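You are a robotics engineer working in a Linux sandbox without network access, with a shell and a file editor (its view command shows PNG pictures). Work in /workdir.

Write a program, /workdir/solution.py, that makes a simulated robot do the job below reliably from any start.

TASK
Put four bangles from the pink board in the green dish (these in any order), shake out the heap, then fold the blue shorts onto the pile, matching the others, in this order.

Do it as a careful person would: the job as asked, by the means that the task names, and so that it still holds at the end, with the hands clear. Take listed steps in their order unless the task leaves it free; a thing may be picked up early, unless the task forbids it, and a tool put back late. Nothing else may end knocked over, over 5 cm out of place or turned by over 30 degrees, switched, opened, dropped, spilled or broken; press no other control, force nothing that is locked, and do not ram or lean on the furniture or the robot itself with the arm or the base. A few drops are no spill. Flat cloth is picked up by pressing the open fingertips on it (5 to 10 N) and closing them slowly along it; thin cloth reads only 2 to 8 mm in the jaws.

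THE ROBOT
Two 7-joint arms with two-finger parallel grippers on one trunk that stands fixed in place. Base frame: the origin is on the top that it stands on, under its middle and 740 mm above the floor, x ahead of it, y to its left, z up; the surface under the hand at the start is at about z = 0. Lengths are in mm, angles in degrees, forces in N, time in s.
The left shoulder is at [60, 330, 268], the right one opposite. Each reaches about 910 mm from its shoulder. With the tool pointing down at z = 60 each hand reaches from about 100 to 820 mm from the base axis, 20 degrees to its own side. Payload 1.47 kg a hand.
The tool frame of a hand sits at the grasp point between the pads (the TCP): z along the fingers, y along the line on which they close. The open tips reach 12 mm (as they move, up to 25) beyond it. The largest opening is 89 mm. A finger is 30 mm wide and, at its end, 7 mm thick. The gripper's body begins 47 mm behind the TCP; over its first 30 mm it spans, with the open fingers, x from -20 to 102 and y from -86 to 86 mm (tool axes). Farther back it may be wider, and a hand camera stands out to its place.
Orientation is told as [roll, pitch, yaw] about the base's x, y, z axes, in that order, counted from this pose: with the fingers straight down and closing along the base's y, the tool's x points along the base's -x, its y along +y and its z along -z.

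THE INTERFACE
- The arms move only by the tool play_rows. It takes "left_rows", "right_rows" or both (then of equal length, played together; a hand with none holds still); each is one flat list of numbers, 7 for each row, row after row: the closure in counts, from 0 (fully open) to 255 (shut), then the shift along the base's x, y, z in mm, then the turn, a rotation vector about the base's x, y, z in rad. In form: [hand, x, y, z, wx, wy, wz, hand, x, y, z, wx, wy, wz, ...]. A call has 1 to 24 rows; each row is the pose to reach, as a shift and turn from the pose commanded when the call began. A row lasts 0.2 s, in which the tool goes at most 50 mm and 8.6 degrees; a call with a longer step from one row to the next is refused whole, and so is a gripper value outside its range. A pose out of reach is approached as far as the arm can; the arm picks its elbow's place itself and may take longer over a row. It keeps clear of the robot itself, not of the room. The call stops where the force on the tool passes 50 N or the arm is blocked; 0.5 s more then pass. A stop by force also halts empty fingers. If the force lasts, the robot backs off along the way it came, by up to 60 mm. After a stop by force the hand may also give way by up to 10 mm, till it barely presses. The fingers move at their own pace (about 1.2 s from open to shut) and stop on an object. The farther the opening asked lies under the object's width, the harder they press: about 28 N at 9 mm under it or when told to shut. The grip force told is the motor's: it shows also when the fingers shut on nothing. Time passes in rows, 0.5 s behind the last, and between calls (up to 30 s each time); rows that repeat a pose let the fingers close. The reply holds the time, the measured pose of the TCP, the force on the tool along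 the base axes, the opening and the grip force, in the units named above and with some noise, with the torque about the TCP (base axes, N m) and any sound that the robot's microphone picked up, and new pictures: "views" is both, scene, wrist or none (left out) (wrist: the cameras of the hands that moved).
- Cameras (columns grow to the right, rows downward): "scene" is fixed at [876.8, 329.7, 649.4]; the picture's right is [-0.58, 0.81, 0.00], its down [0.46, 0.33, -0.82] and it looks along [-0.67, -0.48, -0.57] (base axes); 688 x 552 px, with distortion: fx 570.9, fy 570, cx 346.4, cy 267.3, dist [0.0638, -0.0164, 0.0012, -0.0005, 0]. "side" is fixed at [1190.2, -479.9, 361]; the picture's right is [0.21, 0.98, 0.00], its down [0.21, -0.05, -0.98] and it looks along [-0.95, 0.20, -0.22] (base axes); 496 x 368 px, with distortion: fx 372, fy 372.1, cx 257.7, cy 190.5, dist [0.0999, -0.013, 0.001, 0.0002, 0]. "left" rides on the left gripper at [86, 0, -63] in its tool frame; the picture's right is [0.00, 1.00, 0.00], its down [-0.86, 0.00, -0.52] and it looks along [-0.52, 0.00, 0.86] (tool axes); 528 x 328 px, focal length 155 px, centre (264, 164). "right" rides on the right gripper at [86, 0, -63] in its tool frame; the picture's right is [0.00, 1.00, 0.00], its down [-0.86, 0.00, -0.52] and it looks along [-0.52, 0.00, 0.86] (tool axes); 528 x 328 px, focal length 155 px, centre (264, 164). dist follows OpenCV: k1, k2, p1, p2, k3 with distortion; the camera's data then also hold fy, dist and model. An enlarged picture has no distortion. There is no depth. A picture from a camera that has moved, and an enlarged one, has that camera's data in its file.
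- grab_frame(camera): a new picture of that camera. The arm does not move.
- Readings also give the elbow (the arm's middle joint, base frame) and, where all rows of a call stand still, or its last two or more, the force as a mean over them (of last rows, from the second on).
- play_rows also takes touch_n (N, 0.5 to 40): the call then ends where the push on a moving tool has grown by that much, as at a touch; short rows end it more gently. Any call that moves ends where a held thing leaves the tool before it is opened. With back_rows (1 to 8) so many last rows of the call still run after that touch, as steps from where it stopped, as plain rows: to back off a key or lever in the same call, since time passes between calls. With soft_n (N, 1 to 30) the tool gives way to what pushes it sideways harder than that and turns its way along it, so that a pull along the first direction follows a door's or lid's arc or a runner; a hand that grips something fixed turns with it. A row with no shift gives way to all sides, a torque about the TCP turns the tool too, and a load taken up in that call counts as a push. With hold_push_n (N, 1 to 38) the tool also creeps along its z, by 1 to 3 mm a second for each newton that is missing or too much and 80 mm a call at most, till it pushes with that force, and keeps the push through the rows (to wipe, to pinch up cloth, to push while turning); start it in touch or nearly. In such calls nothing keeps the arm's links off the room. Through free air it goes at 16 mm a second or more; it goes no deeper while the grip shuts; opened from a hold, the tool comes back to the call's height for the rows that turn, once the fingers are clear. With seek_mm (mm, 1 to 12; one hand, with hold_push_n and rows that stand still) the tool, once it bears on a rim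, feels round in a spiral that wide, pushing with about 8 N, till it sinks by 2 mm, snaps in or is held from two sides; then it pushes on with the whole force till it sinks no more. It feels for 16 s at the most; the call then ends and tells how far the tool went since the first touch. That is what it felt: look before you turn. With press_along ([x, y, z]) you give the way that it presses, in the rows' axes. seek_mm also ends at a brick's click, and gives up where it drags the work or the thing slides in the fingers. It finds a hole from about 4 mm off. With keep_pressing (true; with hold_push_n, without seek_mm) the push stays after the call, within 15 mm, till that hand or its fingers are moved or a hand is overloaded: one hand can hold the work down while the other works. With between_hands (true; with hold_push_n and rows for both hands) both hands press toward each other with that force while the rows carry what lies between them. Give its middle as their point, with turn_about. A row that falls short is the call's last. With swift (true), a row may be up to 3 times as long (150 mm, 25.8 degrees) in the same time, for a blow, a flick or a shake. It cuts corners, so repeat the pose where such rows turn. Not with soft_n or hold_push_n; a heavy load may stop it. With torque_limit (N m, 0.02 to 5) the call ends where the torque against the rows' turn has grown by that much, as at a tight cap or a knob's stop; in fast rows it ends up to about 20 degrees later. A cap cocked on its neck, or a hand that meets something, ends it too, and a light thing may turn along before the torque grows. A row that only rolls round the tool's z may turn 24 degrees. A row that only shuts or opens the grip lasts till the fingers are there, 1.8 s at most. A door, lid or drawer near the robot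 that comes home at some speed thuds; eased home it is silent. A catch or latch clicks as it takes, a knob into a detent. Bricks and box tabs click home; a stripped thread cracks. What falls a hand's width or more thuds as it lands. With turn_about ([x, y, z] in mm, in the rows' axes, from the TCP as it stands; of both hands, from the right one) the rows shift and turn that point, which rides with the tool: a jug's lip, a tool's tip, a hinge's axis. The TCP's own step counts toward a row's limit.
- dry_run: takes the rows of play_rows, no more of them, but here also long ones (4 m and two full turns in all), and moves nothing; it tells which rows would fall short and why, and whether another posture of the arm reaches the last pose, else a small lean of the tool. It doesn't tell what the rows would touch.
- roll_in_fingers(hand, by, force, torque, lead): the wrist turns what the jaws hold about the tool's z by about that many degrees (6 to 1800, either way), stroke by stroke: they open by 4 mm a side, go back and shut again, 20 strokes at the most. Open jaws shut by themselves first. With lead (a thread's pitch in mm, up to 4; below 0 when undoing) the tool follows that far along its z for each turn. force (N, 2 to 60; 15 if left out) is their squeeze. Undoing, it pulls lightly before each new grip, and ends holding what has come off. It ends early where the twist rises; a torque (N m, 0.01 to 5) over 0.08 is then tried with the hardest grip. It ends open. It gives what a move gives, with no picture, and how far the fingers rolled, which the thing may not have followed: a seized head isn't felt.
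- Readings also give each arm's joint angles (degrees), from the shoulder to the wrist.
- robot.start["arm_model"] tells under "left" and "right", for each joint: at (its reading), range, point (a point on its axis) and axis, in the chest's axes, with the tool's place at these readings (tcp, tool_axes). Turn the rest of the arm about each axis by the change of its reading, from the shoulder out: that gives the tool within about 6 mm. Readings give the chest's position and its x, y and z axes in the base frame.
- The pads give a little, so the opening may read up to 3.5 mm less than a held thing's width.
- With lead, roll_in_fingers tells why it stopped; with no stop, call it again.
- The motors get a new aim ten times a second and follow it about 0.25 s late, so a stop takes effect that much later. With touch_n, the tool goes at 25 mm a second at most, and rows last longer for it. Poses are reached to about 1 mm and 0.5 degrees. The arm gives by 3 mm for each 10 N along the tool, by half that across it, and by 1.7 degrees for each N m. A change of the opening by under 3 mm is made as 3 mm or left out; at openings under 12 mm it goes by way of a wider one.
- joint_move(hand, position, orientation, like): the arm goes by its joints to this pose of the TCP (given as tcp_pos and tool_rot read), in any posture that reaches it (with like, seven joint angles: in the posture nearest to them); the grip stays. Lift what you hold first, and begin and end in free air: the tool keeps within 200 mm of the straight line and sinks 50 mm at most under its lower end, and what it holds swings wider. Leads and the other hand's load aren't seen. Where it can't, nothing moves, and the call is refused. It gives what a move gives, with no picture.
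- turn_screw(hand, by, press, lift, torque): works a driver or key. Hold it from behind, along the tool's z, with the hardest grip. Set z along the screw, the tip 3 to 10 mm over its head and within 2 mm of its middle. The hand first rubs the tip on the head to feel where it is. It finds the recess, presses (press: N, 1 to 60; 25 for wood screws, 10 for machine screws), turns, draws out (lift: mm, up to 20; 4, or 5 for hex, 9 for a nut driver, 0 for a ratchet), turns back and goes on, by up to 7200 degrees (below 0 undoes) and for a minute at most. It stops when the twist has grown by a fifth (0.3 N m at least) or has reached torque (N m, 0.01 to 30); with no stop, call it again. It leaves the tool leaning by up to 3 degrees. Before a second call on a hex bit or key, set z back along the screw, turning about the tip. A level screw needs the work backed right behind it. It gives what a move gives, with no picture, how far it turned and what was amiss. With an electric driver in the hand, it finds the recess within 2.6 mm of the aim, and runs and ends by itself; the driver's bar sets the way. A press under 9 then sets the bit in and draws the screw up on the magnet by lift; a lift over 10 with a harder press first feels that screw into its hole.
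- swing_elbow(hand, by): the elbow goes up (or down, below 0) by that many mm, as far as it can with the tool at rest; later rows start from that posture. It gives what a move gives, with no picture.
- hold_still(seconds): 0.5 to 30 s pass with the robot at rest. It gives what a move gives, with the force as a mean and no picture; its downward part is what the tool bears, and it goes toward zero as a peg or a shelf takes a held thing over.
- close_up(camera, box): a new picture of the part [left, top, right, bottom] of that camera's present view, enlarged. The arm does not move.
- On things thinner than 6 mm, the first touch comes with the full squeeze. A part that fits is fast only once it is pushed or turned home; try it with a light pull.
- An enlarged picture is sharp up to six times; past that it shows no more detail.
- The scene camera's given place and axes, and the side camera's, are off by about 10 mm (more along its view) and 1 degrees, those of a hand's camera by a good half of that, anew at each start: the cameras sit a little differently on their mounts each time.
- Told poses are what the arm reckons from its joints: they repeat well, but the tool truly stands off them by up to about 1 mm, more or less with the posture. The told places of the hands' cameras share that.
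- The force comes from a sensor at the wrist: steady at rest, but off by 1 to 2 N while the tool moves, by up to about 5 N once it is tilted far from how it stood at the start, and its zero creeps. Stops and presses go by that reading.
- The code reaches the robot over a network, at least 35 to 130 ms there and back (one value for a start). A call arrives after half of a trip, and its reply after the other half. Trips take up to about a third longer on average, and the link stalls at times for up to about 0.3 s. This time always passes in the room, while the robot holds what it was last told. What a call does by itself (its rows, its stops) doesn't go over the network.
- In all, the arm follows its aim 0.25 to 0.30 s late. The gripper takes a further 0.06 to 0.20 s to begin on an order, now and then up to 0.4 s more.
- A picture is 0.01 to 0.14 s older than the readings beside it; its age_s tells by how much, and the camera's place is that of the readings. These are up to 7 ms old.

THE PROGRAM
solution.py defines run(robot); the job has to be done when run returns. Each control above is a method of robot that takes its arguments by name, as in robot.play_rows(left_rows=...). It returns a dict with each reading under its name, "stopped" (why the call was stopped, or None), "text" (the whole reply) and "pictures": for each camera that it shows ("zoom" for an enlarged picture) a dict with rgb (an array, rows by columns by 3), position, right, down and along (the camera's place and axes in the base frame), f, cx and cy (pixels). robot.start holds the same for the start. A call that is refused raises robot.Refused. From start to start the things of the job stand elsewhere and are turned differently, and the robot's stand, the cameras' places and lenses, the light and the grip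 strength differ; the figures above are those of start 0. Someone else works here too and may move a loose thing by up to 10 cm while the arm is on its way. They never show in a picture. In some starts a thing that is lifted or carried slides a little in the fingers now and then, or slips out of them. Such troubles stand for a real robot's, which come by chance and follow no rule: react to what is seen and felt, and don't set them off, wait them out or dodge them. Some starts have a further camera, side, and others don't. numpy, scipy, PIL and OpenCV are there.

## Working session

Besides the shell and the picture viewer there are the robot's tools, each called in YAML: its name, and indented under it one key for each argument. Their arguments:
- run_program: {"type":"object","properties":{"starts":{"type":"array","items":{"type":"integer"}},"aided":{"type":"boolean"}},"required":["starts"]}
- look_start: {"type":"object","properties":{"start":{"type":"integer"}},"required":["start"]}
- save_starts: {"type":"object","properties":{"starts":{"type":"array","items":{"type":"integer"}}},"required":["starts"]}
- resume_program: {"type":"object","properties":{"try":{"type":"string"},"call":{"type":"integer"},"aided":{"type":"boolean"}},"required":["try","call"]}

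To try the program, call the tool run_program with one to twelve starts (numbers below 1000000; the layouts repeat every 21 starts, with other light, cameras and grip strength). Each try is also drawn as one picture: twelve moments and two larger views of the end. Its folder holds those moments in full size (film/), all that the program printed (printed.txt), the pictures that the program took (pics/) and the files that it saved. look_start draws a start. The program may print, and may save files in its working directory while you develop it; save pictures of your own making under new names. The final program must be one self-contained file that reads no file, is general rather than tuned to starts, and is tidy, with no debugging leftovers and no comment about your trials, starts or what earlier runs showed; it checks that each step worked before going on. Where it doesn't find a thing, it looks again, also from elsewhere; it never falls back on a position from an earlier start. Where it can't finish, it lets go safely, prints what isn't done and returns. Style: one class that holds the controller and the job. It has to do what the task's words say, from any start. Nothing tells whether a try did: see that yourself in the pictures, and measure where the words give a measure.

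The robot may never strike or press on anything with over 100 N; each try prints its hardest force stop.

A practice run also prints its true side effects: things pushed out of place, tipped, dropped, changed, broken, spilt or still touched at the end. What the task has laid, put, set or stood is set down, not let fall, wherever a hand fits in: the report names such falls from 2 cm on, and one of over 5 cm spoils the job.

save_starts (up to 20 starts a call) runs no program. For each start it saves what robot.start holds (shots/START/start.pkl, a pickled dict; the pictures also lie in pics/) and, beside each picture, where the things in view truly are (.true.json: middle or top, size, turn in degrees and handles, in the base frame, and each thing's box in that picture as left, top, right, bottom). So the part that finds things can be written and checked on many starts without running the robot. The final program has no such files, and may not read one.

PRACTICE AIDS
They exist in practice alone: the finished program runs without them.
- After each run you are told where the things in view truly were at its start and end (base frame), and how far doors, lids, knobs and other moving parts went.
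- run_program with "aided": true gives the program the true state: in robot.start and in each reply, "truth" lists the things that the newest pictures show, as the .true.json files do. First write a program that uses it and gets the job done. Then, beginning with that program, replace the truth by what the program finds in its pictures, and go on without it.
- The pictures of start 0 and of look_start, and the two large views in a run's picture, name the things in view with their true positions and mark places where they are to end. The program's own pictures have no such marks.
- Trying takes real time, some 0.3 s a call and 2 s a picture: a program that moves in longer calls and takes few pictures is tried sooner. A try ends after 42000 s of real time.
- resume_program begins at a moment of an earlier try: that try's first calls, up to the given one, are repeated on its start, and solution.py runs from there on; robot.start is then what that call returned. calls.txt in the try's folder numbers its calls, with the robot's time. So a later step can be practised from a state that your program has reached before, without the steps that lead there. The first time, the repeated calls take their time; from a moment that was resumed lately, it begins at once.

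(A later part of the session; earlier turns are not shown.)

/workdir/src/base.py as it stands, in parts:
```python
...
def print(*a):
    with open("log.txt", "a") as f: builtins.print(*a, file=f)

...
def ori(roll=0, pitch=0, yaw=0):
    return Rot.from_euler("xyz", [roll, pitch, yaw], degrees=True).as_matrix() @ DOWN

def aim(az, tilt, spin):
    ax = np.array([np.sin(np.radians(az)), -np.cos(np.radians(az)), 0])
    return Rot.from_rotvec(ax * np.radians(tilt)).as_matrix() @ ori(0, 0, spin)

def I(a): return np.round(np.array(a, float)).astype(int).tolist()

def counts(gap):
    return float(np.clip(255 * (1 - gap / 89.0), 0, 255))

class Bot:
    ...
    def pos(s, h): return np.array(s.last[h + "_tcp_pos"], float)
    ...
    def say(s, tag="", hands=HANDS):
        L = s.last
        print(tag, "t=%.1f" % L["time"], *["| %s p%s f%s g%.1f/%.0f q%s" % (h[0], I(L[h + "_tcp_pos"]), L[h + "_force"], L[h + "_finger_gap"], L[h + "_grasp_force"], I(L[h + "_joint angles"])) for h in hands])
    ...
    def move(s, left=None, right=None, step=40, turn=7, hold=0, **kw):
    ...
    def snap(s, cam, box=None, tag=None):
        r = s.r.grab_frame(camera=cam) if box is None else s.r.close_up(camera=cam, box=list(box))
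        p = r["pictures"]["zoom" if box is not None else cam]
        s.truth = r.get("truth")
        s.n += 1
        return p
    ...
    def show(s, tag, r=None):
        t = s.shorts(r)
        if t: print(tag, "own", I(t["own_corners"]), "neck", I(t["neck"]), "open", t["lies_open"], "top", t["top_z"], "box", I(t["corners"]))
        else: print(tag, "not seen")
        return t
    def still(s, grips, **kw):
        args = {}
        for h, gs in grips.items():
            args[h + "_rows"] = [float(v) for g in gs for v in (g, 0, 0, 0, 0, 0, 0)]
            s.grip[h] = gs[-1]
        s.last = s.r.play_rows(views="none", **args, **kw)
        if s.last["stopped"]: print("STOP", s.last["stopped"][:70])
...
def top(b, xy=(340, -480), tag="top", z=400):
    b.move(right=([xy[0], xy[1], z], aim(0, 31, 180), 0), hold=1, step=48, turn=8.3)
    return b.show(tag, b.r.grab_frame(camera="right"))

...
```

```bash
cd /workdir; cat src/e8.py; cat tools/last.py tools/mont.py; cat tools/kin.py; cat tmp/t.py | head -60; nproc
```

```text
def run(robot):
    b = Bot(robot)
    v = which(robot)
    b.home()
    bangles(b, robot, only_far=v != 2)
    edge = things(robot.start, "folded cream")[0]["centre"][1] - 160
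    if not spread(b, robot): return
    P = {h: (b.pos(h), b.rot(h)) for h in HANDS}
    w = P["left"][0][1] - P["right"][0][1]
    b.play({h: [(P[h][0] + [dx, 0, dz], P[h][1], 255) for dx, dz in ((30, 0), (-30, -40), (30, 0), (-30, -40), (0, 0), (0, 0))] for h in HANDS}, swift=True); b.say("shaken")
    if min(b.gap("left"), b.gap("right")) < 1: return
    b.show("two")
    th, xfar, zfar = {1: (0, 680, 200), 3: (0, 680, 380), 7: (0, 660, 100), 17: (6, 680, 250), 2: (10, 680, 300), 12: (10, 680, 420)}[v]
    u, n = unit(th), unit(th + 90)
    end = np.array([190, min(edge - 110, -230), 0.0])
    def both(s, z, tl, **kw):
        L = end + u * s + [0, 0, z]
        b.move(left=(L, tl[0]), right=(L - n * w, tl[1]), **kw); b.say("lay")
    S = (xfar - end[0]) / u[0]
    far = (aim(-55, 62, 110), aim(-20, 35, 200))
    both(S, 510, far, step=40, hold=2)
    both(S, zfar, far, step=40)
    b.snap("side")
    both(S * .5, min(zfar, 130), (aim(-70, 45, 100), aim(0, 10, 210)), step=40)
    b.snap("side")
    both(0, 42, (aim(-80, 40, 90), aim(0, 0, 220)), step=40)
    b.show("laid"); b.snap("side")
    b.still({"left": [counts(50)]})
    b.move(left=(b.pos("left") + [0, 60, 90], None), step=48)
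    b.move(left=([350, 150, 300], aim(-90, 20, 90)), step=48)
    b.show("left off")
    b.still({"right": [counts(50)]})
    b.move(right=(b.pos("right") + [0, 0, 100], None), step=48)
    top(b, (340, end[1] - 190), "flat")
import sys,glob,cv2,json,numpy as np
sys.path.insert(0,'tools')
from mont import mont
# usage: last.py rundir... : log + all program pictures (after the start), cropped to the cloth
ims=[]
for d in sys.argv[2:]:
    d='runs/'+d
    try: print(d,'\n'+''.join(l[:200].rstrip()+'\n' for l in open(d+'/log.txt') if not l.startswith('STOP stopped in row') or 'changed by' not in l))
    except FileNotFoundError: pass
    fs=[f for f in sorted(glob.glob(d+'/pics/*.png')) if '/000_' not in f]
    ims+=fs[-int(sys.argv[1]):]
out=[]
for f in ims:
    im=cv2.imread(f);h,w=im.shape[:2]
    x=im.astype(int);m=((x[...,0]-x[...,2])>22)&(x[...,0]>x[...,1]+6)
    n,L,S,_=cv2.connectedComponentsWithStats(m.astype('u1'))
    if n>1:
        k=1+S[1:,4].argmax();a,b_,c,e=S[k,:4];r=int(max(c/4,e/3)*.5*1.5)+6;cx,cy=a+c/2,b_+e/2
        s=120/r/2*1.0
        im=cv2.warpAffine(im,np.array([[s,0,240-s*cx],[0,s,180-s*cy]]),(480,360),flags=cv2.INTER_CUBIC)
    else: im=cv2.resize(im,(480,360))
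    im=np.clip(im*(200/np.percentile(im,99)),0,255).astype('u1')
    cv2.putText(im,f[5:].replace('/pics','')[:-4],(3,14),0,.45,(0,255,255));out.append(im)
mont(out,'tmp/a.png',min(4,len(out)))
import sys,cv2,numpy as np
def mont(files,out,cols=3,scale=1.0,label=True):
    ims=[]
    for f in files:
        im=cv2.imread(f) if isinstance(f,str) else f
        if im is None: continue
        if scale!=1: im=cv2.resize(im,None,fx=scale,fy=scale,interpolation=cv2.INTER_AREA if scale<1 else cv2.INTER_CUBIC)
        im=im.copy()
        if label and isinstance(f,str): cv2.putText(im,'/'.join(f.split('/')[-3:]).replace('pics/','').replace('.png',''),(3,14),0,0.45,(0,255,255),1)
        ims.append(im)
    h=max(i.shape[0] for i in ims);w=max(i.shape[1] for i in ims)
    rows=(len(ims)+cols-1)//cols
    M=np.zeros((rows*h,cols*w,3),np.uint8)
    for k,i in enumerate(ims): M[k//cols*h:k//cols*h+i.shape[0],k%cols*w:k%cols*w+i.shape[1]]=i
    cv2.imwrite(out,M)
if __name__=='__main__':
    mont(sys.argv[4:],sys.argv[1],int(sys.argv[2]),float(sys.argv[3]))
import numpy as np,pickle
from scipy.spatial.transform import Rotation as Rot
from scipy.optimize import least_squares
M=pickle.load(open('/workdir/shots/0/start.pkl','rb'))['arm_model']
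DOWN=np.diag([-1.,1,-1])
def ori(r=0,p=0,y=0): return Rot.from_euler('xyz',[r,p,y],degrees=True).as_matrix()@DOWN
def fk(h,q):
    m=M[h];R=np.eye(3);t=np.zeros(3);pts=[]
    for i in range(7):
        p=np.array(m['point'][i]);a=np.array(m['axis'][i])
        pts.append(R@p+t+[0,0,267.7])
        Ri=Rot.from_rotvec(a/np.linalg.norm(a)*np.radians(q[i]-m['at'][i])).as_matrix()
        t=R@(p-Ri@p)+t;R=R@Ri
    return R@np.array(m['tcp'])+t+[0,0,267.7],R@np.array(m['tool_axes']).T,pts
def ik(h,p,R,q0,w=0.02):
    lo,hi=np.array(M[h]['range']).T
    def f(q):
        P,Q,_=fk(h,q)
        return np.r_[P-p,Rot.from_matrix(Q@R.T).as_rotvec()*300,w*(q-q0),w*q[2]]
    r=least_squares(f,np.clip(q0,lo+1,hi-1),bounds=(lo,hi))
    return r.x,np.linalg.norm(r.fun[:6])
def aim(az,tilt,spin):
    """fingers lean by tilt toward azimuth az; spin = yaw of the upright tool"""
    ax=np.array([np.sin(np.radians(az)),-np.cos(np.radians(az)),0])
    return Rot.from_rotvec(ax*np.radians(tilt)).as_matrix()@ori(0,0,spin)
if __name__=='__main__':
    np.set_printoptions(precision=0,suppress=True)
    for h,p,R in [('left',[449,0,447],ori(-78,0,0)),('left',[450,-330,350],aim(-90,60,90)),('left',[450,-250,560],aim(-90,60,90)),('left',[580,-330,500],aim(-90,70,90)),('left',[580,-330,500],aim(-55,75,90)),('left',[400,-330,250],aim(-90,50,90)),('left',[200,-330,30],aim(-90,45,90)),('left',[200,-330,30],aim(-120,45,90)),
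      ('right',[450,-400,660],aim(0,50,0)),('right',[580,-700,500],aim(0,40,90)),('right',[200,-700,30],aim(0,0,90)),('right',[200,-330,30],aim(0,0,90)),('right',[160,-300,30],aim(0,0,0)),('right',[130,-100,70],aim(0,0,0))]:
        q,e=ik(h,np.array(p),R,np.array(M[h]['at']))
        print(h,p,'err %.1f'%e,q,'elbow',fk(h,q)[2][3],'wrist',fk(h,q)[2][4])
import sys;sys.path.insert(0,'tools')
from kin import *
np.set_printoptions(precision=0,suppress=True)
def chain(h,q):
    P,R,pts=fk(h,q)
    # shoulder, upper arm end, elbow, wrist centre, flange, hand
    top=pts[6]-R[:,2]*(-0)+(pts[5]-pts[6])@R[:,2]*R[:,2]
    return [pts[1],pts[2],pts[3],pts[4],top,P-R[:,2]*60]
def seg(a,b,c,d):
    t=np.linspace(0,1,25)[:,None];A=a+(b-a)*t;B=c+(d-c)*t
    return np.linalg.norm(A[:,None]-B[None],axis=2).min()
def clear(ql,qr):
    A=chain('left',ql);B=chain('right',qr);B=[np.array([60,-330,0.])]+B
    return min((seg(A[i],A[i+1],B[j],B[j+1]),i,j) for i in range(5) for j in range(6))
def ik3(h,p,R,q0,j3):
    lo,hi=np.array(M[h]['range']).T
    def f(q):
        P,Q,_=fk(h,q)
        return np.r_[P-p,Rot.from_matrix(Q@R.T).as_rotvec()*300,.001*(q-q0),.3*(q[2]-j3)]
    r=least_squares(f,np.clip(q0,lo+1,hi-1),bounds=(lo,hi));return r.x,np.linalg.norm(r.fun[:6])
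if __name__=='__main__':
  for N,C,z in (((290,-345),(505,-385),28),((300,-300),(515,-330),28),((290,-120),(505,-150),330),((245,-365),(465,-405),45)):
    ql,e=ik3('left',np.r_[N,z],ori(0,0,172),np.array([60,50,0,60,0,60,60.]),0)
    print(N,C,z,'left',ql,'%.1f'%e)
    for j3 in (-60,-30,0,30,60,90):
        qr,e=ik3('right',np.r_[C,z],ori(0,0,172),np.array([-j3*.7,20,j3,130,0,30,0.]),j3)
        print('   ',qr,'%.1f'%e,'elbow',fk('right',qr)[2][3],'clear %.0f %d %d'%clear(ql,qr))
2
```

View /workdir/start0/pics/000_scene.png

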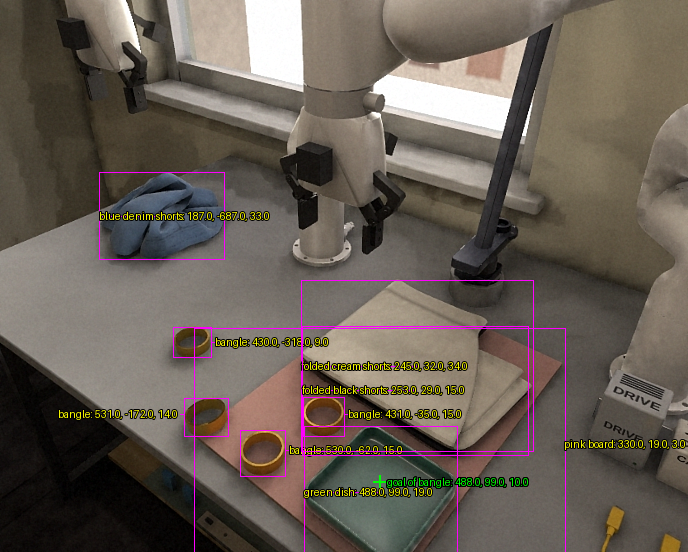

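```bash
cd /workdir; python3 tools/last.py 4 011_start1 019_start1 021_start1 | cut -c1-200 | tail -70
```

```text
runs/011_start1 
bangles [[553, -103, 13], [424, -61, 15], [507, 18, 15], [421, 22, 15]] dish [471.0, 159.0, 19.0]
pinched (touch 28) t=19.9 | r p[144, -656, 29] f[0.5, 0.2, 7.5] g6.7/9 q[-41, 0, -34, 157, 2, 22, -78]
hung t=26.4 | r p[349, -421, 655] f[-0.2, -0.4, -3.0] g3.7/28 q[-50, -19, 12, 64, 19, 116, 58]
hang own [[272, -361, 232], [325, -514, 29], [377, -330, 318], [353, -385, 637]] neck [335, -361, 440] open 0.17 top 652.0 box [[487, -388, 215], [295, -330, 295], [253, -557, 231], [455, -494, 118]]
closed t=36.5 | l p[402, -342, 316] f[-0.1, -0.4, -0.4] g1.9/28 q[62, 28, -6, 91, 112, 36, -122]
stretched t=40.8 | l p[419, -282, 529] f[0.4, -4.2, -2.2] g1.9/28 q[65, 26, -23, 55, 46, 65, -49] | r p[421, -620, 530] f[-0.3, 3.9, -1.1] g3.7/28 q[-39, -18, -2, 97, 5, 73, -41]
shaken t=43.1 | l p[419, -282, 530] f[0.3, -4.0, -2.2] g1.9/28 q[67, 26, -25, 55, 47, 65, -49] | r p[420, -620, 531] f[-0.7, 4.3, -1.5] g3.7/28 q[-40, -19, -1, 97, 6, 72, -42]
two own [[498, -643, 104], [454, -247, 62], [419, -288, 522], [391, -626, 506]] neck [380, -443, 463] open 0.16 top 537.0 box [[525, -674, 220], [470, -236, 134], [427, -226, 220], [391, -626, 506]]
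lay t=45.8 | l p[660, -232, 510] f[0.3, -2.8, -2.2] g1.9/28 q[45, 53, -25, 22, 46, 50, -42] | r p[680, -568, 510] f[-0.3, 2.5, -1.2] g3.7/28 q[-28, 17, 9, 63, -3, 65, -39]
lay t=48.2 | l p[680, -230, 200] f[0.1, -3.6, -1.6] g1.9/28 q[42, 53, 4, 64, 80, 8, -103] | r p[679, -568, 199] f[-0.3, 3.2, -0.9] g3.7/28 q[-27, 20, 6, 111, -4, 14, -38]
lay t=50.5 | l p[436, -229, 131] f[1.3, -1.3, -1.3] g1.9/28 q[51, 31, 11, 105, 83, 2, -104] | r p[436, -569, 131] f[1.5, 1.0, -1.5] g3.7/28 q[-43, -1, 9, 138, 10, 35, -72]
lay t=52.9 | l p[190, -231, 42] f[0.7, -0.6, -0.3] g1.9/28 q[88, 30, -7, 113, 143, 3, -149] | r p[190, -568, 43] f[0.7, 0.1, 0.0] g3.7/28 q[-58, -15, -4, 169, -2, 26, -100]
laid own [[598, -716, 27], [641, -149, 6], [191, -236, 33], [159, -578, 26]] neck [179, -390, 2] open 0.9 top 45.0 box [[639, -144, -8], [192, -223, 17], [159, -578, 26], [605, -720, 16]]
left off own [[598, -716, 27], [642, -148, 6], [181, -237, 26], [160, -579, 26]] neck [179, -391, 2] open 0.9 top 40.0 box [[639, -143, -8], [188, -223, 12], [160, -579, 26], [605, -720, 16]]
flat own [[598, -716, 27], [642, -148, 6], [181, -237, 26], [156, -579, 16]] neck [179, -390, 2] open 0.9 top 39.0 box [[639, -143, -8], [188, -223, 12], [160, -583, 24], [605, -720, 16]]

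runs/019_start1 
pinched t=106.5 | l p[450, -228, 32] f[-0.4, -1.9, 6.7] g13.7/25 q[46, 56, 14, 67, -14, 58, -28] | r p[451, -392, 37] f[-0.8, 1.1, 8.4] g14.1/18 q[-26, 8, 16, 145, -5, 28, 85]
up t=110.1 | l p[428, -213, 316] f[0.7, -17.8, -0.9] g9.2/28 q[54, 51, 8, 27, -6, 102, -33] | r p[431, -389, 325] f[-0.6, 17.8, -2.4] g10.7/28 q[-25, -20, 13, 120, 5, 80, 76]
hang own [[496, -230, 139], [473, -156, 121], [425, -221, 43], [362, -228, 73]] neck [415, -392, 46] open 0.11 top 337.0 box [[504, -399, 195], [458, -142, 171], [404, -150, 300], [396, -389, 49]]
lay t=113.6 | l p[214, 116, 355] f[-0.1, -20.1, -2.2] g9.2/28 q[45, -36, 2, 127, 8, 96, -43] | r p[211, -63, 359] f[0.0, 20.1, -1.1] g10.4/28 q[-11, -44, 41, 119, 31, 105, 116]
lay t=116.5 | l p[106, 118, 335] f[0.2, -17.4, -2.6] g9.2/28 q[48, -45, 6, 136, 20, 101, -36] | r p[106, -62, 335] f[-0.1, 17.5, -0.8] g10.0/28 q[-2, -52, 38, 127, 40, 115, 121]
lay t=118.1 | l p[104, 117, 300] f[-0.2, -12.8, -2.3] g9.2/27 q[48, -46, 7, 142, 21, 96, -37] | r p[103, -61, 300] f[0.1, 13.0, -0.7] g10.0/28 q[-2, -55, 41, 133, 42, 112, 119]
lay t=122.2 | l p[354, 116, 73] f[-1.6, -4.3, 2.9] g9.2/28 q[34, 31, -11, 108, 22, 91, -78] | r p[353, -59, 74] f[-2.7, 6.5, 7.5] g10.7/28 q[-12, 48, 50, 102, -4, 86, 132]
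laid own [[208, 107, 49], [176, 178, 45], [81, 120, 61], [110, 106, 92]] neck [78, -58, 61] open 0.3 top 102.0 box [[353, -80, 71], [350, 181, 84], [81, 120, 61], [78, -58, 61]]
end own [[208, 107, 49], [176, 178, 45], [80, 121, 60], [106, 110, 88]] neck [77, -58, 58] open 0.31 top 97.0 box [[356, -77, 68], [353, 185, 78], [80, 121, 60], [77, -58, 58]]

runs/021_start1 
pinched (touch 21) t=78.1 | r p[233, -412, 31] f[1.0, 0.6, 6.6] g9.6/24 q[-68, -22, 56, 168, 18, 46, -32]
hung t=85.4 | l p[470, -99, 380] f[-0.1, -0.4, -0.6] g50.3/0 q[42, 3, -15, 122, 107, 68, -128] | r p[400, -430, 560] f[-0.3, 0.0, -3.4] g6.7/16 q[-98, -16, 59, 64, 16, 123, 59]
hang own [[297, -445, 88], [493, -400, 89], [419, -410, 387], [384, -383, 387]] neck [404, -388, 537] open 0.15 top 569.0 box [[507, -418, 107], [445, -329, 226], [283, -446, 91], [422, -608, 193]]
hung t=89.2 | l p[470, -100, 380] f[-0.1, -0.5, -0.5] g50.3/0 q[42, 3, -15, 122, 107, 68, -128] | r p[400, -430, 560] f[0.1, -0.1, -3.4] g6.7/16 q[-106, 15, 73, 72, 46, 128, 82]
hang own [[372, -394, 57], [411, -454, 62], [401, -287, 464], [305, -386, 458]] neck [401, -388, 583] open 0.12 top 596.0 box [[484, -360, 286], [385, -285, 450], [305, -386, 458], [415, -542, 155]]
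```

View /workdir/tmp/a.png

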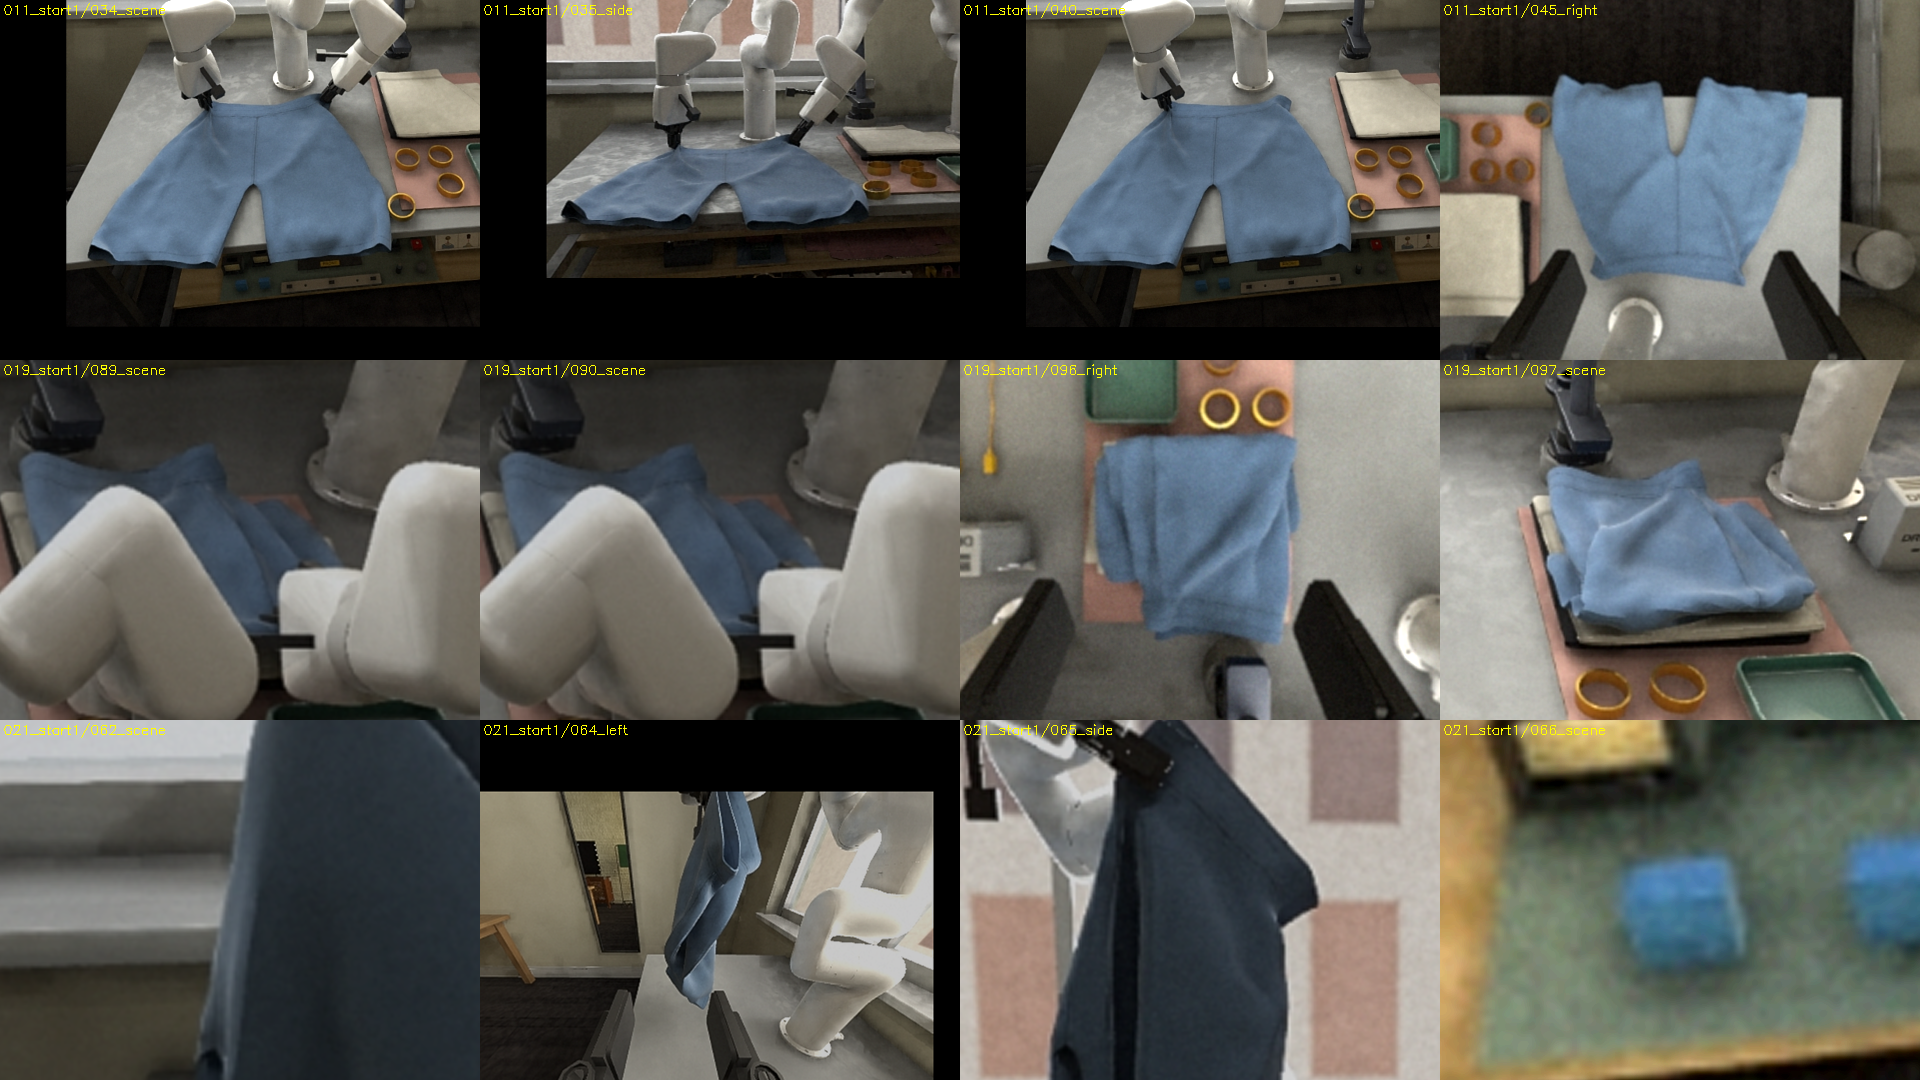

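```bash
cd /workdir; python3 tools/last.py 4 014_start1 015_start1 016_start1 017_start1 | cut -c1-170 | grep -v "^lay\|^$" | head -50; python3 - <<'E'
import json,glob
for s in range(20):
    T=json.load(open(glob.glob(f'shots/{s}/pics/*scene.true.json')[0]))
    T=T if isinstance(T,list) else T.get('things',T)
    g=lambda n:[t for t in T if t['name'].startswith(n)]
    p=g('folded cream');d=g('green');b=g('pink')
    print(s,[ (t['centre'],t.get('yaw')) for t in p+d+b])
print(p)
E
```

```text
runs/014_start1 
carried t=63.8 | r p[190, -232, 44] f[0.5, -0.2, 0.2] g3.7/28 q[-61, -55, 107, 141, 34, 91, -8]
w own [[317, -652, 28], [642, -150, 5], [182, -223, 17], [153, -236, 48]] neck [170, -376, 2] open 0.69 top 54.0 box [[636, -390, 8], [640, -145, -9], [147, -242, 41], [3
folded own [[317, -652, 27], [642, -151, 5], [181, -217, 15], [141, -235, 28]] neck [170, -376, 2] open 0.7 top 46.0 box [[636, -390, 8], [640, -146, -9], [141, -235, 28]
runs/015_start1 
pinched (touch 25) t=79.2 | r p[327, -618, 28] f[-1.3, 1.5, 7.5] g3.3/28 q[-25, 10, -21, 145, 8, 26, -128]
carried t=84.4 | r p[606, -194, 115] f[-0.6, 0.1, -0.9] g3.3/28 q[23, 75, 2, 21, -24, 122, -48]
w own [[613, -212, 123], [646, -151, -2], [187, -216, 17], [185, -214, 42]] neck [173, -374, 5] open 0.45 top 133.0 box [[642, -146, -15], [191, -197, 38], [172, -380, 13
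folded own [[643, -243, -2], [646, -147, -5], [187, -216, 17], [185, -213, 40]] neck [173, -374, 5] open 0.46 top 46.0 box [[646, -147, -5], [191, -195, 35], [172, -380, 
runs/016_start1 
[224, -499, 0] [447, -151, 0]
pinched (touch 26) t=82.8 | r p[244, -492, 28] f[-1.4, 0.5, 9.3] g5.9/15 q[-41, -16, 0, 174, 0, 21, -64]
carried t=87.9 | r p[446, -151, 40] f[-0.5, -0.8, 2.5] g4.8/28 q[-78, -74, 109, 109, 27, 74, 96]
w own [[357, -292, 23], [649, -151, -11], [190, -209, 20], [208, -174, 28]] neck [175, -355, 23] open 0.45 top 59.0 box [[636, -393, -4], [649, -151, -11], [212, -168, 23
folded own [[356, -293, 22], [649, -151, -10], [190, -209, 19], [207, -174, 27]] neck [175, -356, 23] open 0.46 top 55.0 box [[636, -393, -4], [649, -151, -10], [211, -16
runs/017_start1 
pinched (touch 26) t=78.6 | r p[317, -599, 30] f[-0.7, 0.7, 8.4] g4.8/28 q[-42, 6, -4, 150, 2, 25, -71]
carried t=84.3 | r p[589, -129, 44] f[-0.2, -0.6, 1.7] g4.8/28 q[8, 59, 42, 75, -64, 98, 120]
w own [[552, -157, 34], [630, -131, -59], [211, -213, 19], [227, -199, 41]] neck [210, -366, 16] open 0.41 top 55.0 box [[640, -364, -47], [643, -134, -52], [233, -183, 3
folded own [[542, -159, 38], [627, -132, -60], [211, -213, 19], [227, -199, 41]] neck [210, -367, 15] open 0.41 top 52.0 box [[640, -364, -47], [640, -136, -53], [232, -1
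0 [([245.0, 32.0, 34.0], 88.0), ([488.0, 99.0, 19.0], 86.0), ([330.0, 19.0, 3.0], 86.0)]
1 [([232.0, 80.0, 34.0], 90.0), ([471.0, 159.0, 19.0], 89.0), ([318.0, 71.0, 3.0], 89.0)]
2 [([249.0, -86.0, 34.0], 92.0), ([486.0, -1.0, 19.0], 91.0), ([335.0, -92.0, 3.0], 91.0)]
3 [([241.0, 52.0, 34.0], 88.0), ([482.0, 121.0, 19.0], 87.0), ([326.0, 40.0, 3.0], 87.0)]
4 [([232.0, 79.0, 34.0], 95.0), ([464.0, 177.0, 19.0], 94.0), ([318.0, 77.0, 3.0], 94.0)]
5 [([240.0, 92.0, 34.0], 92.0), ([477.0, 178.0, 19.0], 91.0), ([326.0, 86.0, 3.0], 91.0)]
6 [([245.0, 77.0, 34.0], 94.0), ([479.0, 171.0, 19.0], 93.0), ([331.0, 74.0, 3.0], 93.0)]
7 [([240.0, 70.0, 34.0], 89.0), ([480.0, 144.0, 19.0], 88.0), ([325.0, 60.0, 3.0], 88.0)]
8 [([232.0, -22.0, 34.0], 98.0), ([459.0, 86.0, 19.0], 96.0), ([318.0, -20.0, 3.0], 96.0)]
9 [([232.0, 58.0, 34.0], 96.0), ([462.0, 159.0, 19.0], 94.0), ([318.0, 58.0, 3.0], 94.0)]
10 [([258.0, 44.0, 34.0], 90.0), ([497.0, 123.0, 19.0], 89.0), ([344.0, 35.0, 3.0], 89.0)]
11 [([229.0, -47.0, 34.0], 95.0), ([461.0, 50.0, 19.0], 93.0), ([315.0, -49.0, 3.0], 93.0)]
12 [([254.0, -65.0, 34.0], 90.0), ([495.0, 10.0, 19.0], 88.0), ([340.0, -75.0, 3.0], 88.0)]
13 [([232.0, 36.0, 34.0], 98.0), ([458.0, 147.0, 19.0], 97.0), ([318.0, 39.0, 3.0], 97.0)]
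14 [([230.0, -41.0, 34.0], 87.0), ([472.0, 26.0, 19.0], 86.0), ([315.0, -54.0, 3.0], 86.0)]
15 [([239.0, -47.0, 34.0], 92.0), ([475.0, 39.0, 19.0], 91.0), ([324.0, -53.0, 3.0], 91.0)]
16 [([236.0, 80.0, 34.0], 95.0), ([467.0, 179.0, 19.0], 94.0), ([322.0, 78.0, 3.0], 94.0)]
17 [([243.0, 6.0, 34.0], 93.0), ([479.0, 94.0, 19.0], 91.0), ([329.0, 1.0, 3.0], 91.0)]
18 [([259.0, -59.0, 34.0], 91.0), ([497.0, 21.0, 19.0], 90.0), ([345.0, -67.0, 3.0], 90.0)]
19 [([248.0, 26.0, 34.0], 91.0), ([486.0, 108.0, 19.0], 90.0), ([334.0, 19.0, 3.0], 90.0)]
[{'name': 'folded cream shorts', 'centre': [248.0, 26.0, 34.0], 'size': [319.0, 280.0, 19.0], 'yaw': 91.0, 'tilt': 0, 'foot_top_z': [25.0, 43.0], 'box': [313, 248, 539, 422]}]
```

View /workdir/tmp/a.png

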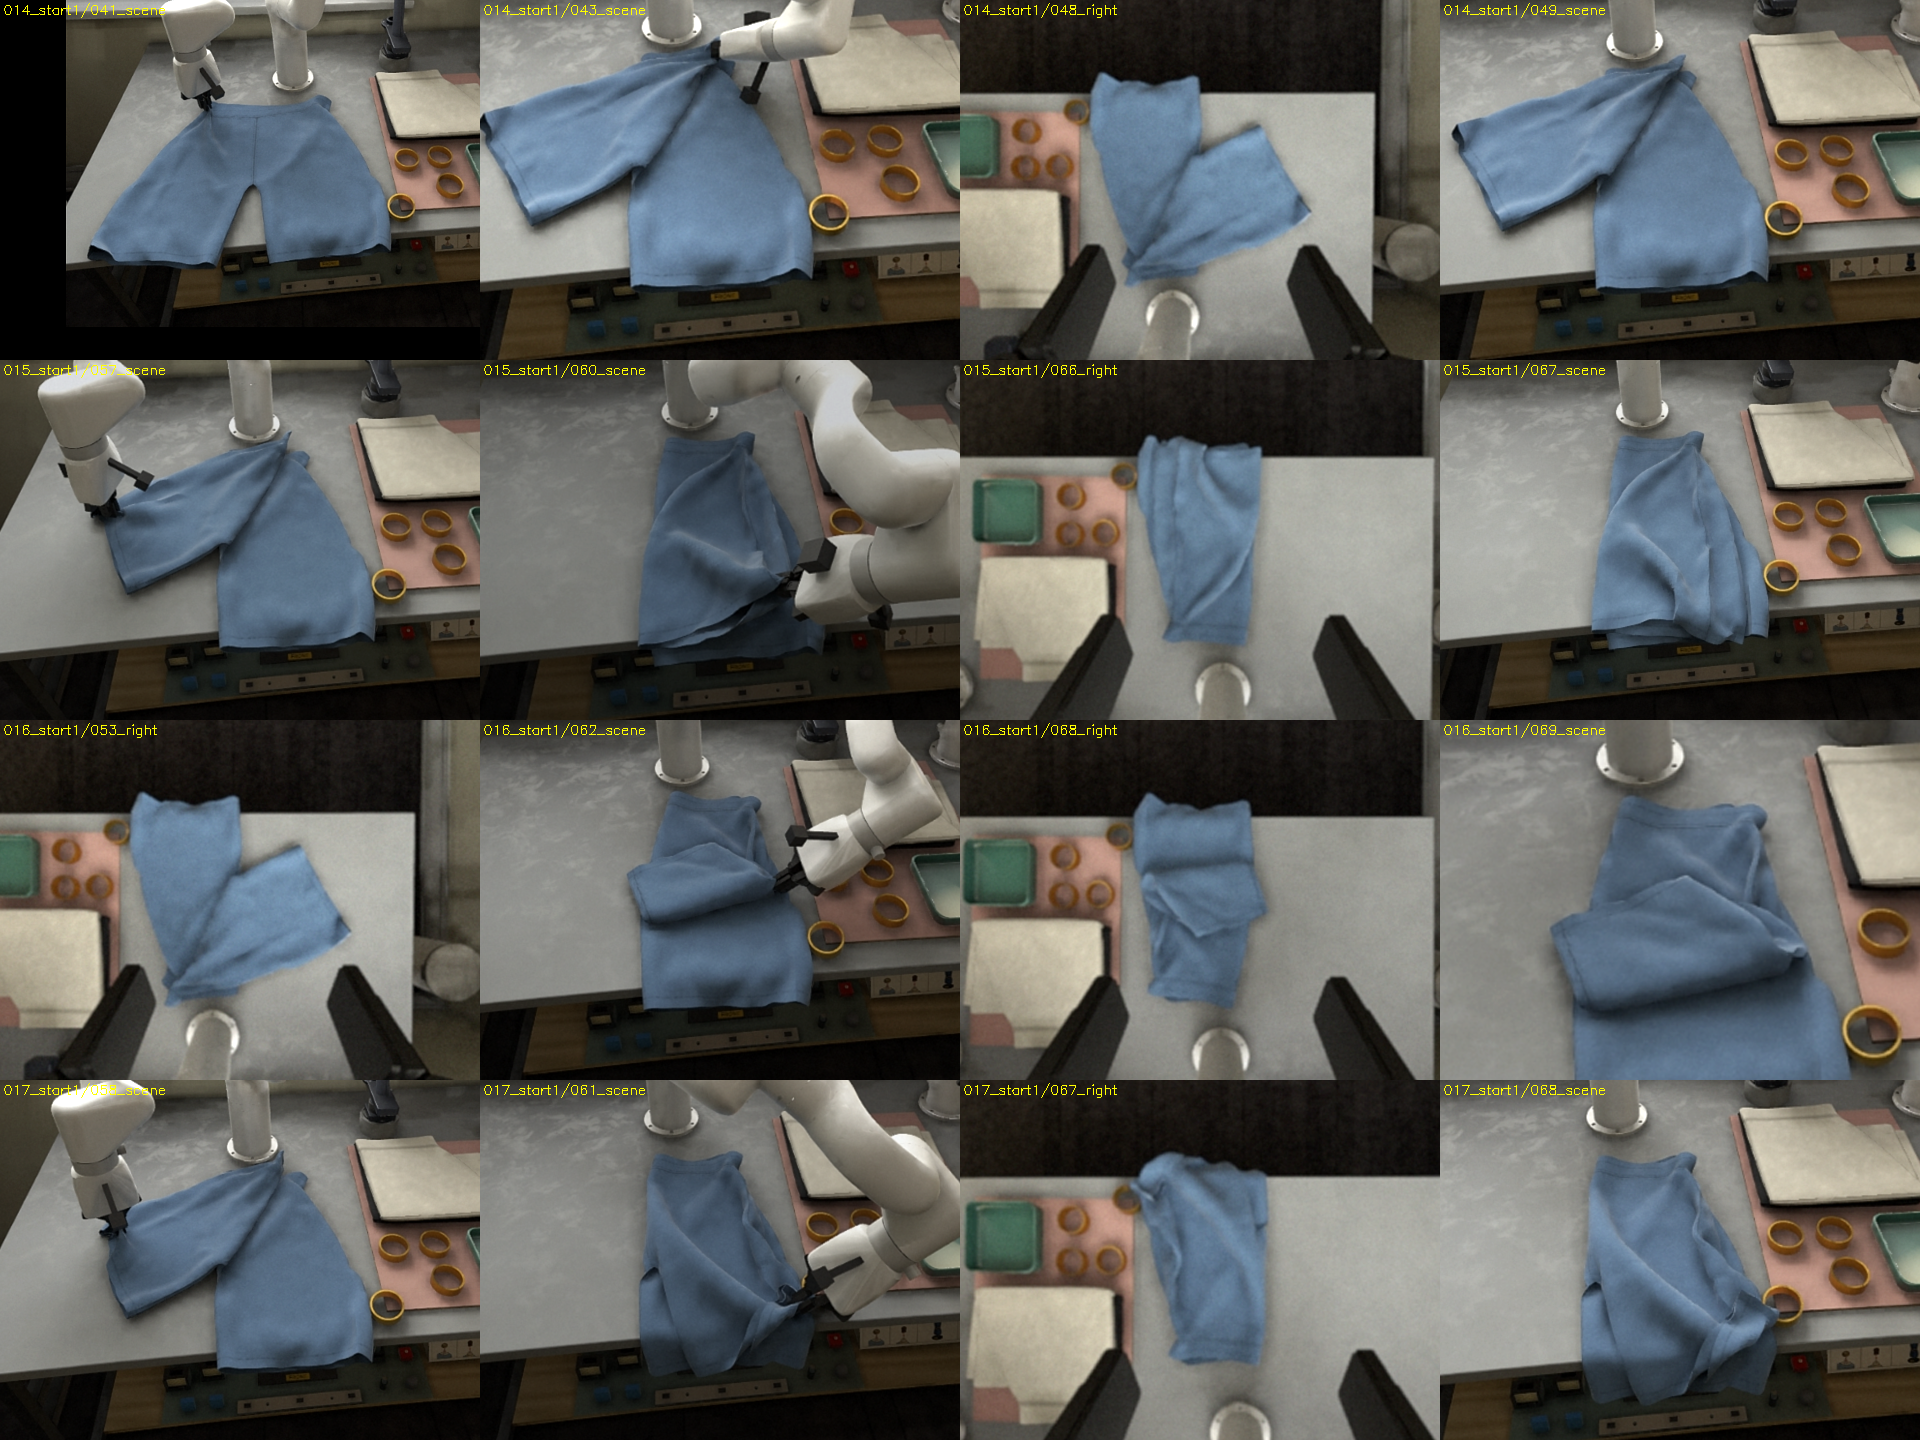

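```bash
cd /workdir; sed -n '28,48p' runs/011_start1/calls.txt | cut -c1-150; cat src/e9.py; ls runs/011_start1/pics; cat runs/011_start1/pics/034_scene.json | head -c 600
```

```text
28 53.2 s grab_frame
29 54.9 s play_rows
30 56.2 s play_rows
31 59.7 s play_rows
32 59.8 s grab_frame
33 61.6 s play_rows
34 62.9 s play_rows
35 65.2 s play_rows
36 65.3 s grab_frame
def run(robot):
    b = Bot(robot)
    R = aim(180, 20, 180)
    goto(b, "right", [235, -412, 130], R, counts(85))
    b.move(left=([470, -100, 380], aim(-90, 90, 90)), step=48, turn=8.3)
    pinch(b, "right", (228, -412), R, gap=85, above=55)
    b.move(right=([300, -412, 200], aim(0, 0, 180)), step=35)
    b.move(right=([400, -430, 380], aim(0, 0, 150)), step=35)
    b.move(right=([400, -430, 560], aim(0, 0, 90)), step=35, hold=4); b.say("hung")
    b.show("hang", robot.grab_frame(camera="left")); b.snap("side"); b.snap("scene")
    b.move(right=([400, -430, 560], aim(90, 60, 90)), step=35, hold=4); b.say("hung")
    b.show("hang", robot.grab_frame(camera="left")); b.snap("side"); b.snap("scene")
000_left.json
000_left.png
000_right.json
000_right.png
000_scene.json
000_scene.png
000_side.json
000_side.png
002_right.json
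002_right.png
015_left.json
015_left.png
017_left.json
017_left.png
021_left.json
021_left.png
026_scene.json
026_scene.png
029_side.json
029_side.png
032_side.json
032_side.png
034_scene.json
034_scene.png
035_side.json
035_side.png
040_scene.json
040_scene.png
045_right.json
045_right.png
{"position": [1043.0, -297.1, 742.2], "right": [0.0867, 0.9962, 0.0], "down": [0.6397, -0.0557, -0.7666], "along": [-0.7637, 0.0665, -0.6421], "f": 497.6, "cx": 346.4, "cy": 267.3, "fy": 496.8, "dist": [0.0638, -0.0164, 0.0012, -0.0005, 0], "model": "radial", "age_s": 0.125}
```

```bash
cd /workdir; sed -n '20,28p' runs/011_start1/calls.txt; cat >> src/base.py <<'E'


def zoom(b, p, size=160, cam="scene"):
    c = b.cams[cam] if hasattr(b, "cams") and cam in b.cams else None
    if c is None:
        c = b.snap(cam); b.cams = {**getattr(b, "cams", {}), cam: c}
    v = np.array(p, float) - c["position"]; z = v @ c["along"]
    x, y, r = c["cx"] + c["f"] * (v @ c["right"]) / z, c["cy"] + c["f"] * (v @ c["down"]) / z, c["f"] * size / 2 / z
    b.snap(cam, box=I([x - r * 4 / 3, y - r, x + r * 4 / 3, y + r]))
E
cat > src/e9.py <<'E'
def run(robot):
    b = Bot(robot)
    W1, W2 = b.pos("right"), b.pos("left")
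    zoom(b, W1); zoom(b, W2)
    b.move(right=([W1[0], W1[1], 15], None), step=8, touch_n=4); b.say("down", ["right"])
    b.still({"right": [counts(30), counts(70)]}, hold_push_n=5); b.say("unpinched", ["right"])
    b.move(right=(b.pos("right") + [0, 0, 120], None), step=30)
    zoom(b, W1); b.show("W1")
    b.move(left=(W2 + [0, 10, 15], aim(-60, 45, 30)), step=20); b.say("rolled", ["left"])
    zoom(b, W2)
    b.still({"left": [counts(25)]})
    b.move(left=(b.pos("left") + [-10, 50, 10], None), step=15)
    b.move(left=(b.pos("left") + [40, 80, 120], aim(0, 0, 30), 255), step=40)
    zoom(b, W2); t = b.show("W2")
    p = np.array(t["own_corners"][2])
    b.move(left=([p[0] + 15, p[1] - 10, 80], ori(0, 0, 135), 255), step=40)
    b.move(left=([p[0] + 15, p[1] - 10, 15], None), step=10, touch_n=4); b.say("down", ["left"])
    zoom(b, W2)
    b.still({"left": [counts(30), counts(60)]}, hold_push_n=5); b.say("spread", ["left"])
    b.move(left=(b.pos("left") + [0, 0, 60], None), step=30)
    b.move(left=([350, 100, 250], ori(0, 0, 90)), step=48)
    zoom(b, W2); b.show("W2")
    top(b, (330, -400), z=300)
E
cat src/base.py src/e9.py > solution.py
```

```text
20 43.3 s grab_frame
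21 45.8 s play_rows
22 48.2 s play_rows
23 48.4 s grab_frame
24 50.5 s play_rows
25 50.6 s grab_frame
26 52.9 s play_rows
27 53.1 s grab_frame
28 53.2 s grab_frame
```

resume_program:
  try: "011_start1"
  call: 27
  aided: true

```text
start 1: the program ran to its end; ended at 82 s after 25 calls; force stops 0; side effects: none; picture: runs/022_start1/film.png
truly, at the start (base frame, mm): bangle middle [553.0, -103.0, 13.0], turned 87.0 degrees; keep dish top [471.0, 159.0, 10.0], turned 89.0 degrees; bangle middle [424.0, -61.0, 15.0], turned -91.0 degrees; bangle middle [507.0, 18.0, 15.0], turned -91.0 degrees; bangle middle [421.0, 22.0, 15.0], turned -91.0 degrees; blue denim shorts middle [241.0, -706.0, 33.0], its own corners (two of the hem, then the upper outer ends) [[173.0, -774.0, 1.0], [288.0, -748.0, 1.0], [290.0, -682.0, 3.0], [114.0, -652.0, 6.0]], the middle of its top edge [272.0, -606.0, 1.0], 24% lying open; folded cream shorts middle [232.0, 80.0, 34.0], turned 90.0 degrees; folded black shorts middle [242.0, 81.0, 15.0], turned 88.0 degrees; pink board middle [318.0, 71.0, 3.0], turned 89.0 degrees; green dish middle [471.0, 159.0, 19.0], turned 89.0 degrees
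truly, at the end (base frame, mm): bangle middle [553.0, -103.0, 13.0], turned 87.0 degrees; keep dish top [471.0, 159.0, 10.0], turned 89.0 degrees; bangle middle [424.0, -61.0, 15.0], turned -91.0 degrees; bangle middle [507.0, 18.0, 15.0], turned -91.0 degrees; bangle middle [421.0, 22.0, 15.0], turned -91.0 degrees; blue denim shorts middle [401.0, -419.0, 5.0], its own corners (two of the hem, then the upper outer ends) [[598.0, -716.0, 27.0], [641.0, -148.0, 7.0], [176.0, -233.0, 15.0], [155.0, -577.0, 13.0]], the middle of its top edge [178.0, -387.0, 2.0], 91% lying open; folded cream shorts middle [232.0, 80.0, 34.0], turned 90.0 degrees; pink board middle [318.0, 71.0, 3.0], turned 89.0 degrees; folded black shorts middle [242.0, 81.0, 15.0], turned 88.0 degrees; green dish middle [471.0, 159.0, 19.0], turned 89.0 degrees; yellow small plug middle [341.0, 395.0, 6.0], turned 90.0 degrees; yellow lead middle [459.0, 425.0, 2.0]; yellow wide plug middle [340.0, 455.0, 6.0], turned 90.0 degrees
truly, parts that move: pink mailer left front ear turns from 90 (shut) to 0 (open) degrees: -0 at the start, -0 to -0 on the way, -0 at the end; pink mailer left inner wall turns from 90 (shut) to 0 (open) degrees: 0 at the start, 0 to 0 on the way, 0 at the end; pink mailer left wall top turns from 90 (shut) to 0 (open) degrees: 0 at the start, 0 to 0 on the way, 0 at the end; pink mailer left outer wall turns from 90 (shut) to 0 (open) degrees: 0 at the start, 0 to 0 on the way, 0 at the end
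```

```bash
cd /workdir; cut -c1-160 runs/022_start1/log.txt; python3 tools/mont.py tmp/a.png 4 0.7 $(ls runs/022_start1/pics/*zoom*.png | tail -7) $(ls runs/022_start1/pics/*right.png | tail -1)
```

```text
STOP stopped in row 3 (right hand): the force on the tool changed by as muc
down t=55.0 | r p[190, -568, 36] f[0.3, -0.1, 0.9] g3.7/28 q[-58, -13, -4, 169, -2, 23, -100]
unpinched t=57.3 | r p[190, -568, 34] f[-0.2, 0.2, -0.2] g69.6/0 q[-58, -12, -4, 169, -2, 23, -100]
W1 own [[598, -716, 27], [642, -148, 6], [191, -236, 33], [156, -579, 14]] neck [178, -390, 2] open 0.9 top 45.0 box [[639, -143, -7], [192, -222, 17], [160, -5
rolled t=61.5 | l p[190, -224, 52] f[1.0, -0.9, -0.5] g1.9/28 q[124, 38, -40, 115, 139, 4, -168]
W2 own [[598, -716, 27], [641, -148, 6], [184, -229, 21], [155, -578, 12]] neck [178, -386, 2] open 0.91 top 39.0 box [[639, -143, -7], [189, -221, 16], [158, -
STOP stopped in row 8 (left hand): the force on the tool changed by as much
down t=72.3 | l p[199, -231, 30] f[0.0, -0.3, 1.3] g0.0/22 q[124, 42, -44, 117, 45, 20, -44]
spread t=75.4 | l p[198, -231, 28] f[-1.0, 0.8, 3.5] g58.1/1 q[124, 42, -44, 117, 45, 20, -44]
W2 own [[598, -716, 27], [641, -148, 7], [176, -233, 15], [155, -577, 13]] neck [178, -387, 2] open 0.91 top 39.0 box [[639, -143, -7], [187, -218, 6], [158, -5
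top own [[598, -716, 27], [641, -148, 7], [176, -233, 15], [155, -577, 13]] neck [178, -387, 2] open 0.91 top 39.0 box [[639, -143, -7], [187, -218, 6], [158, -
```

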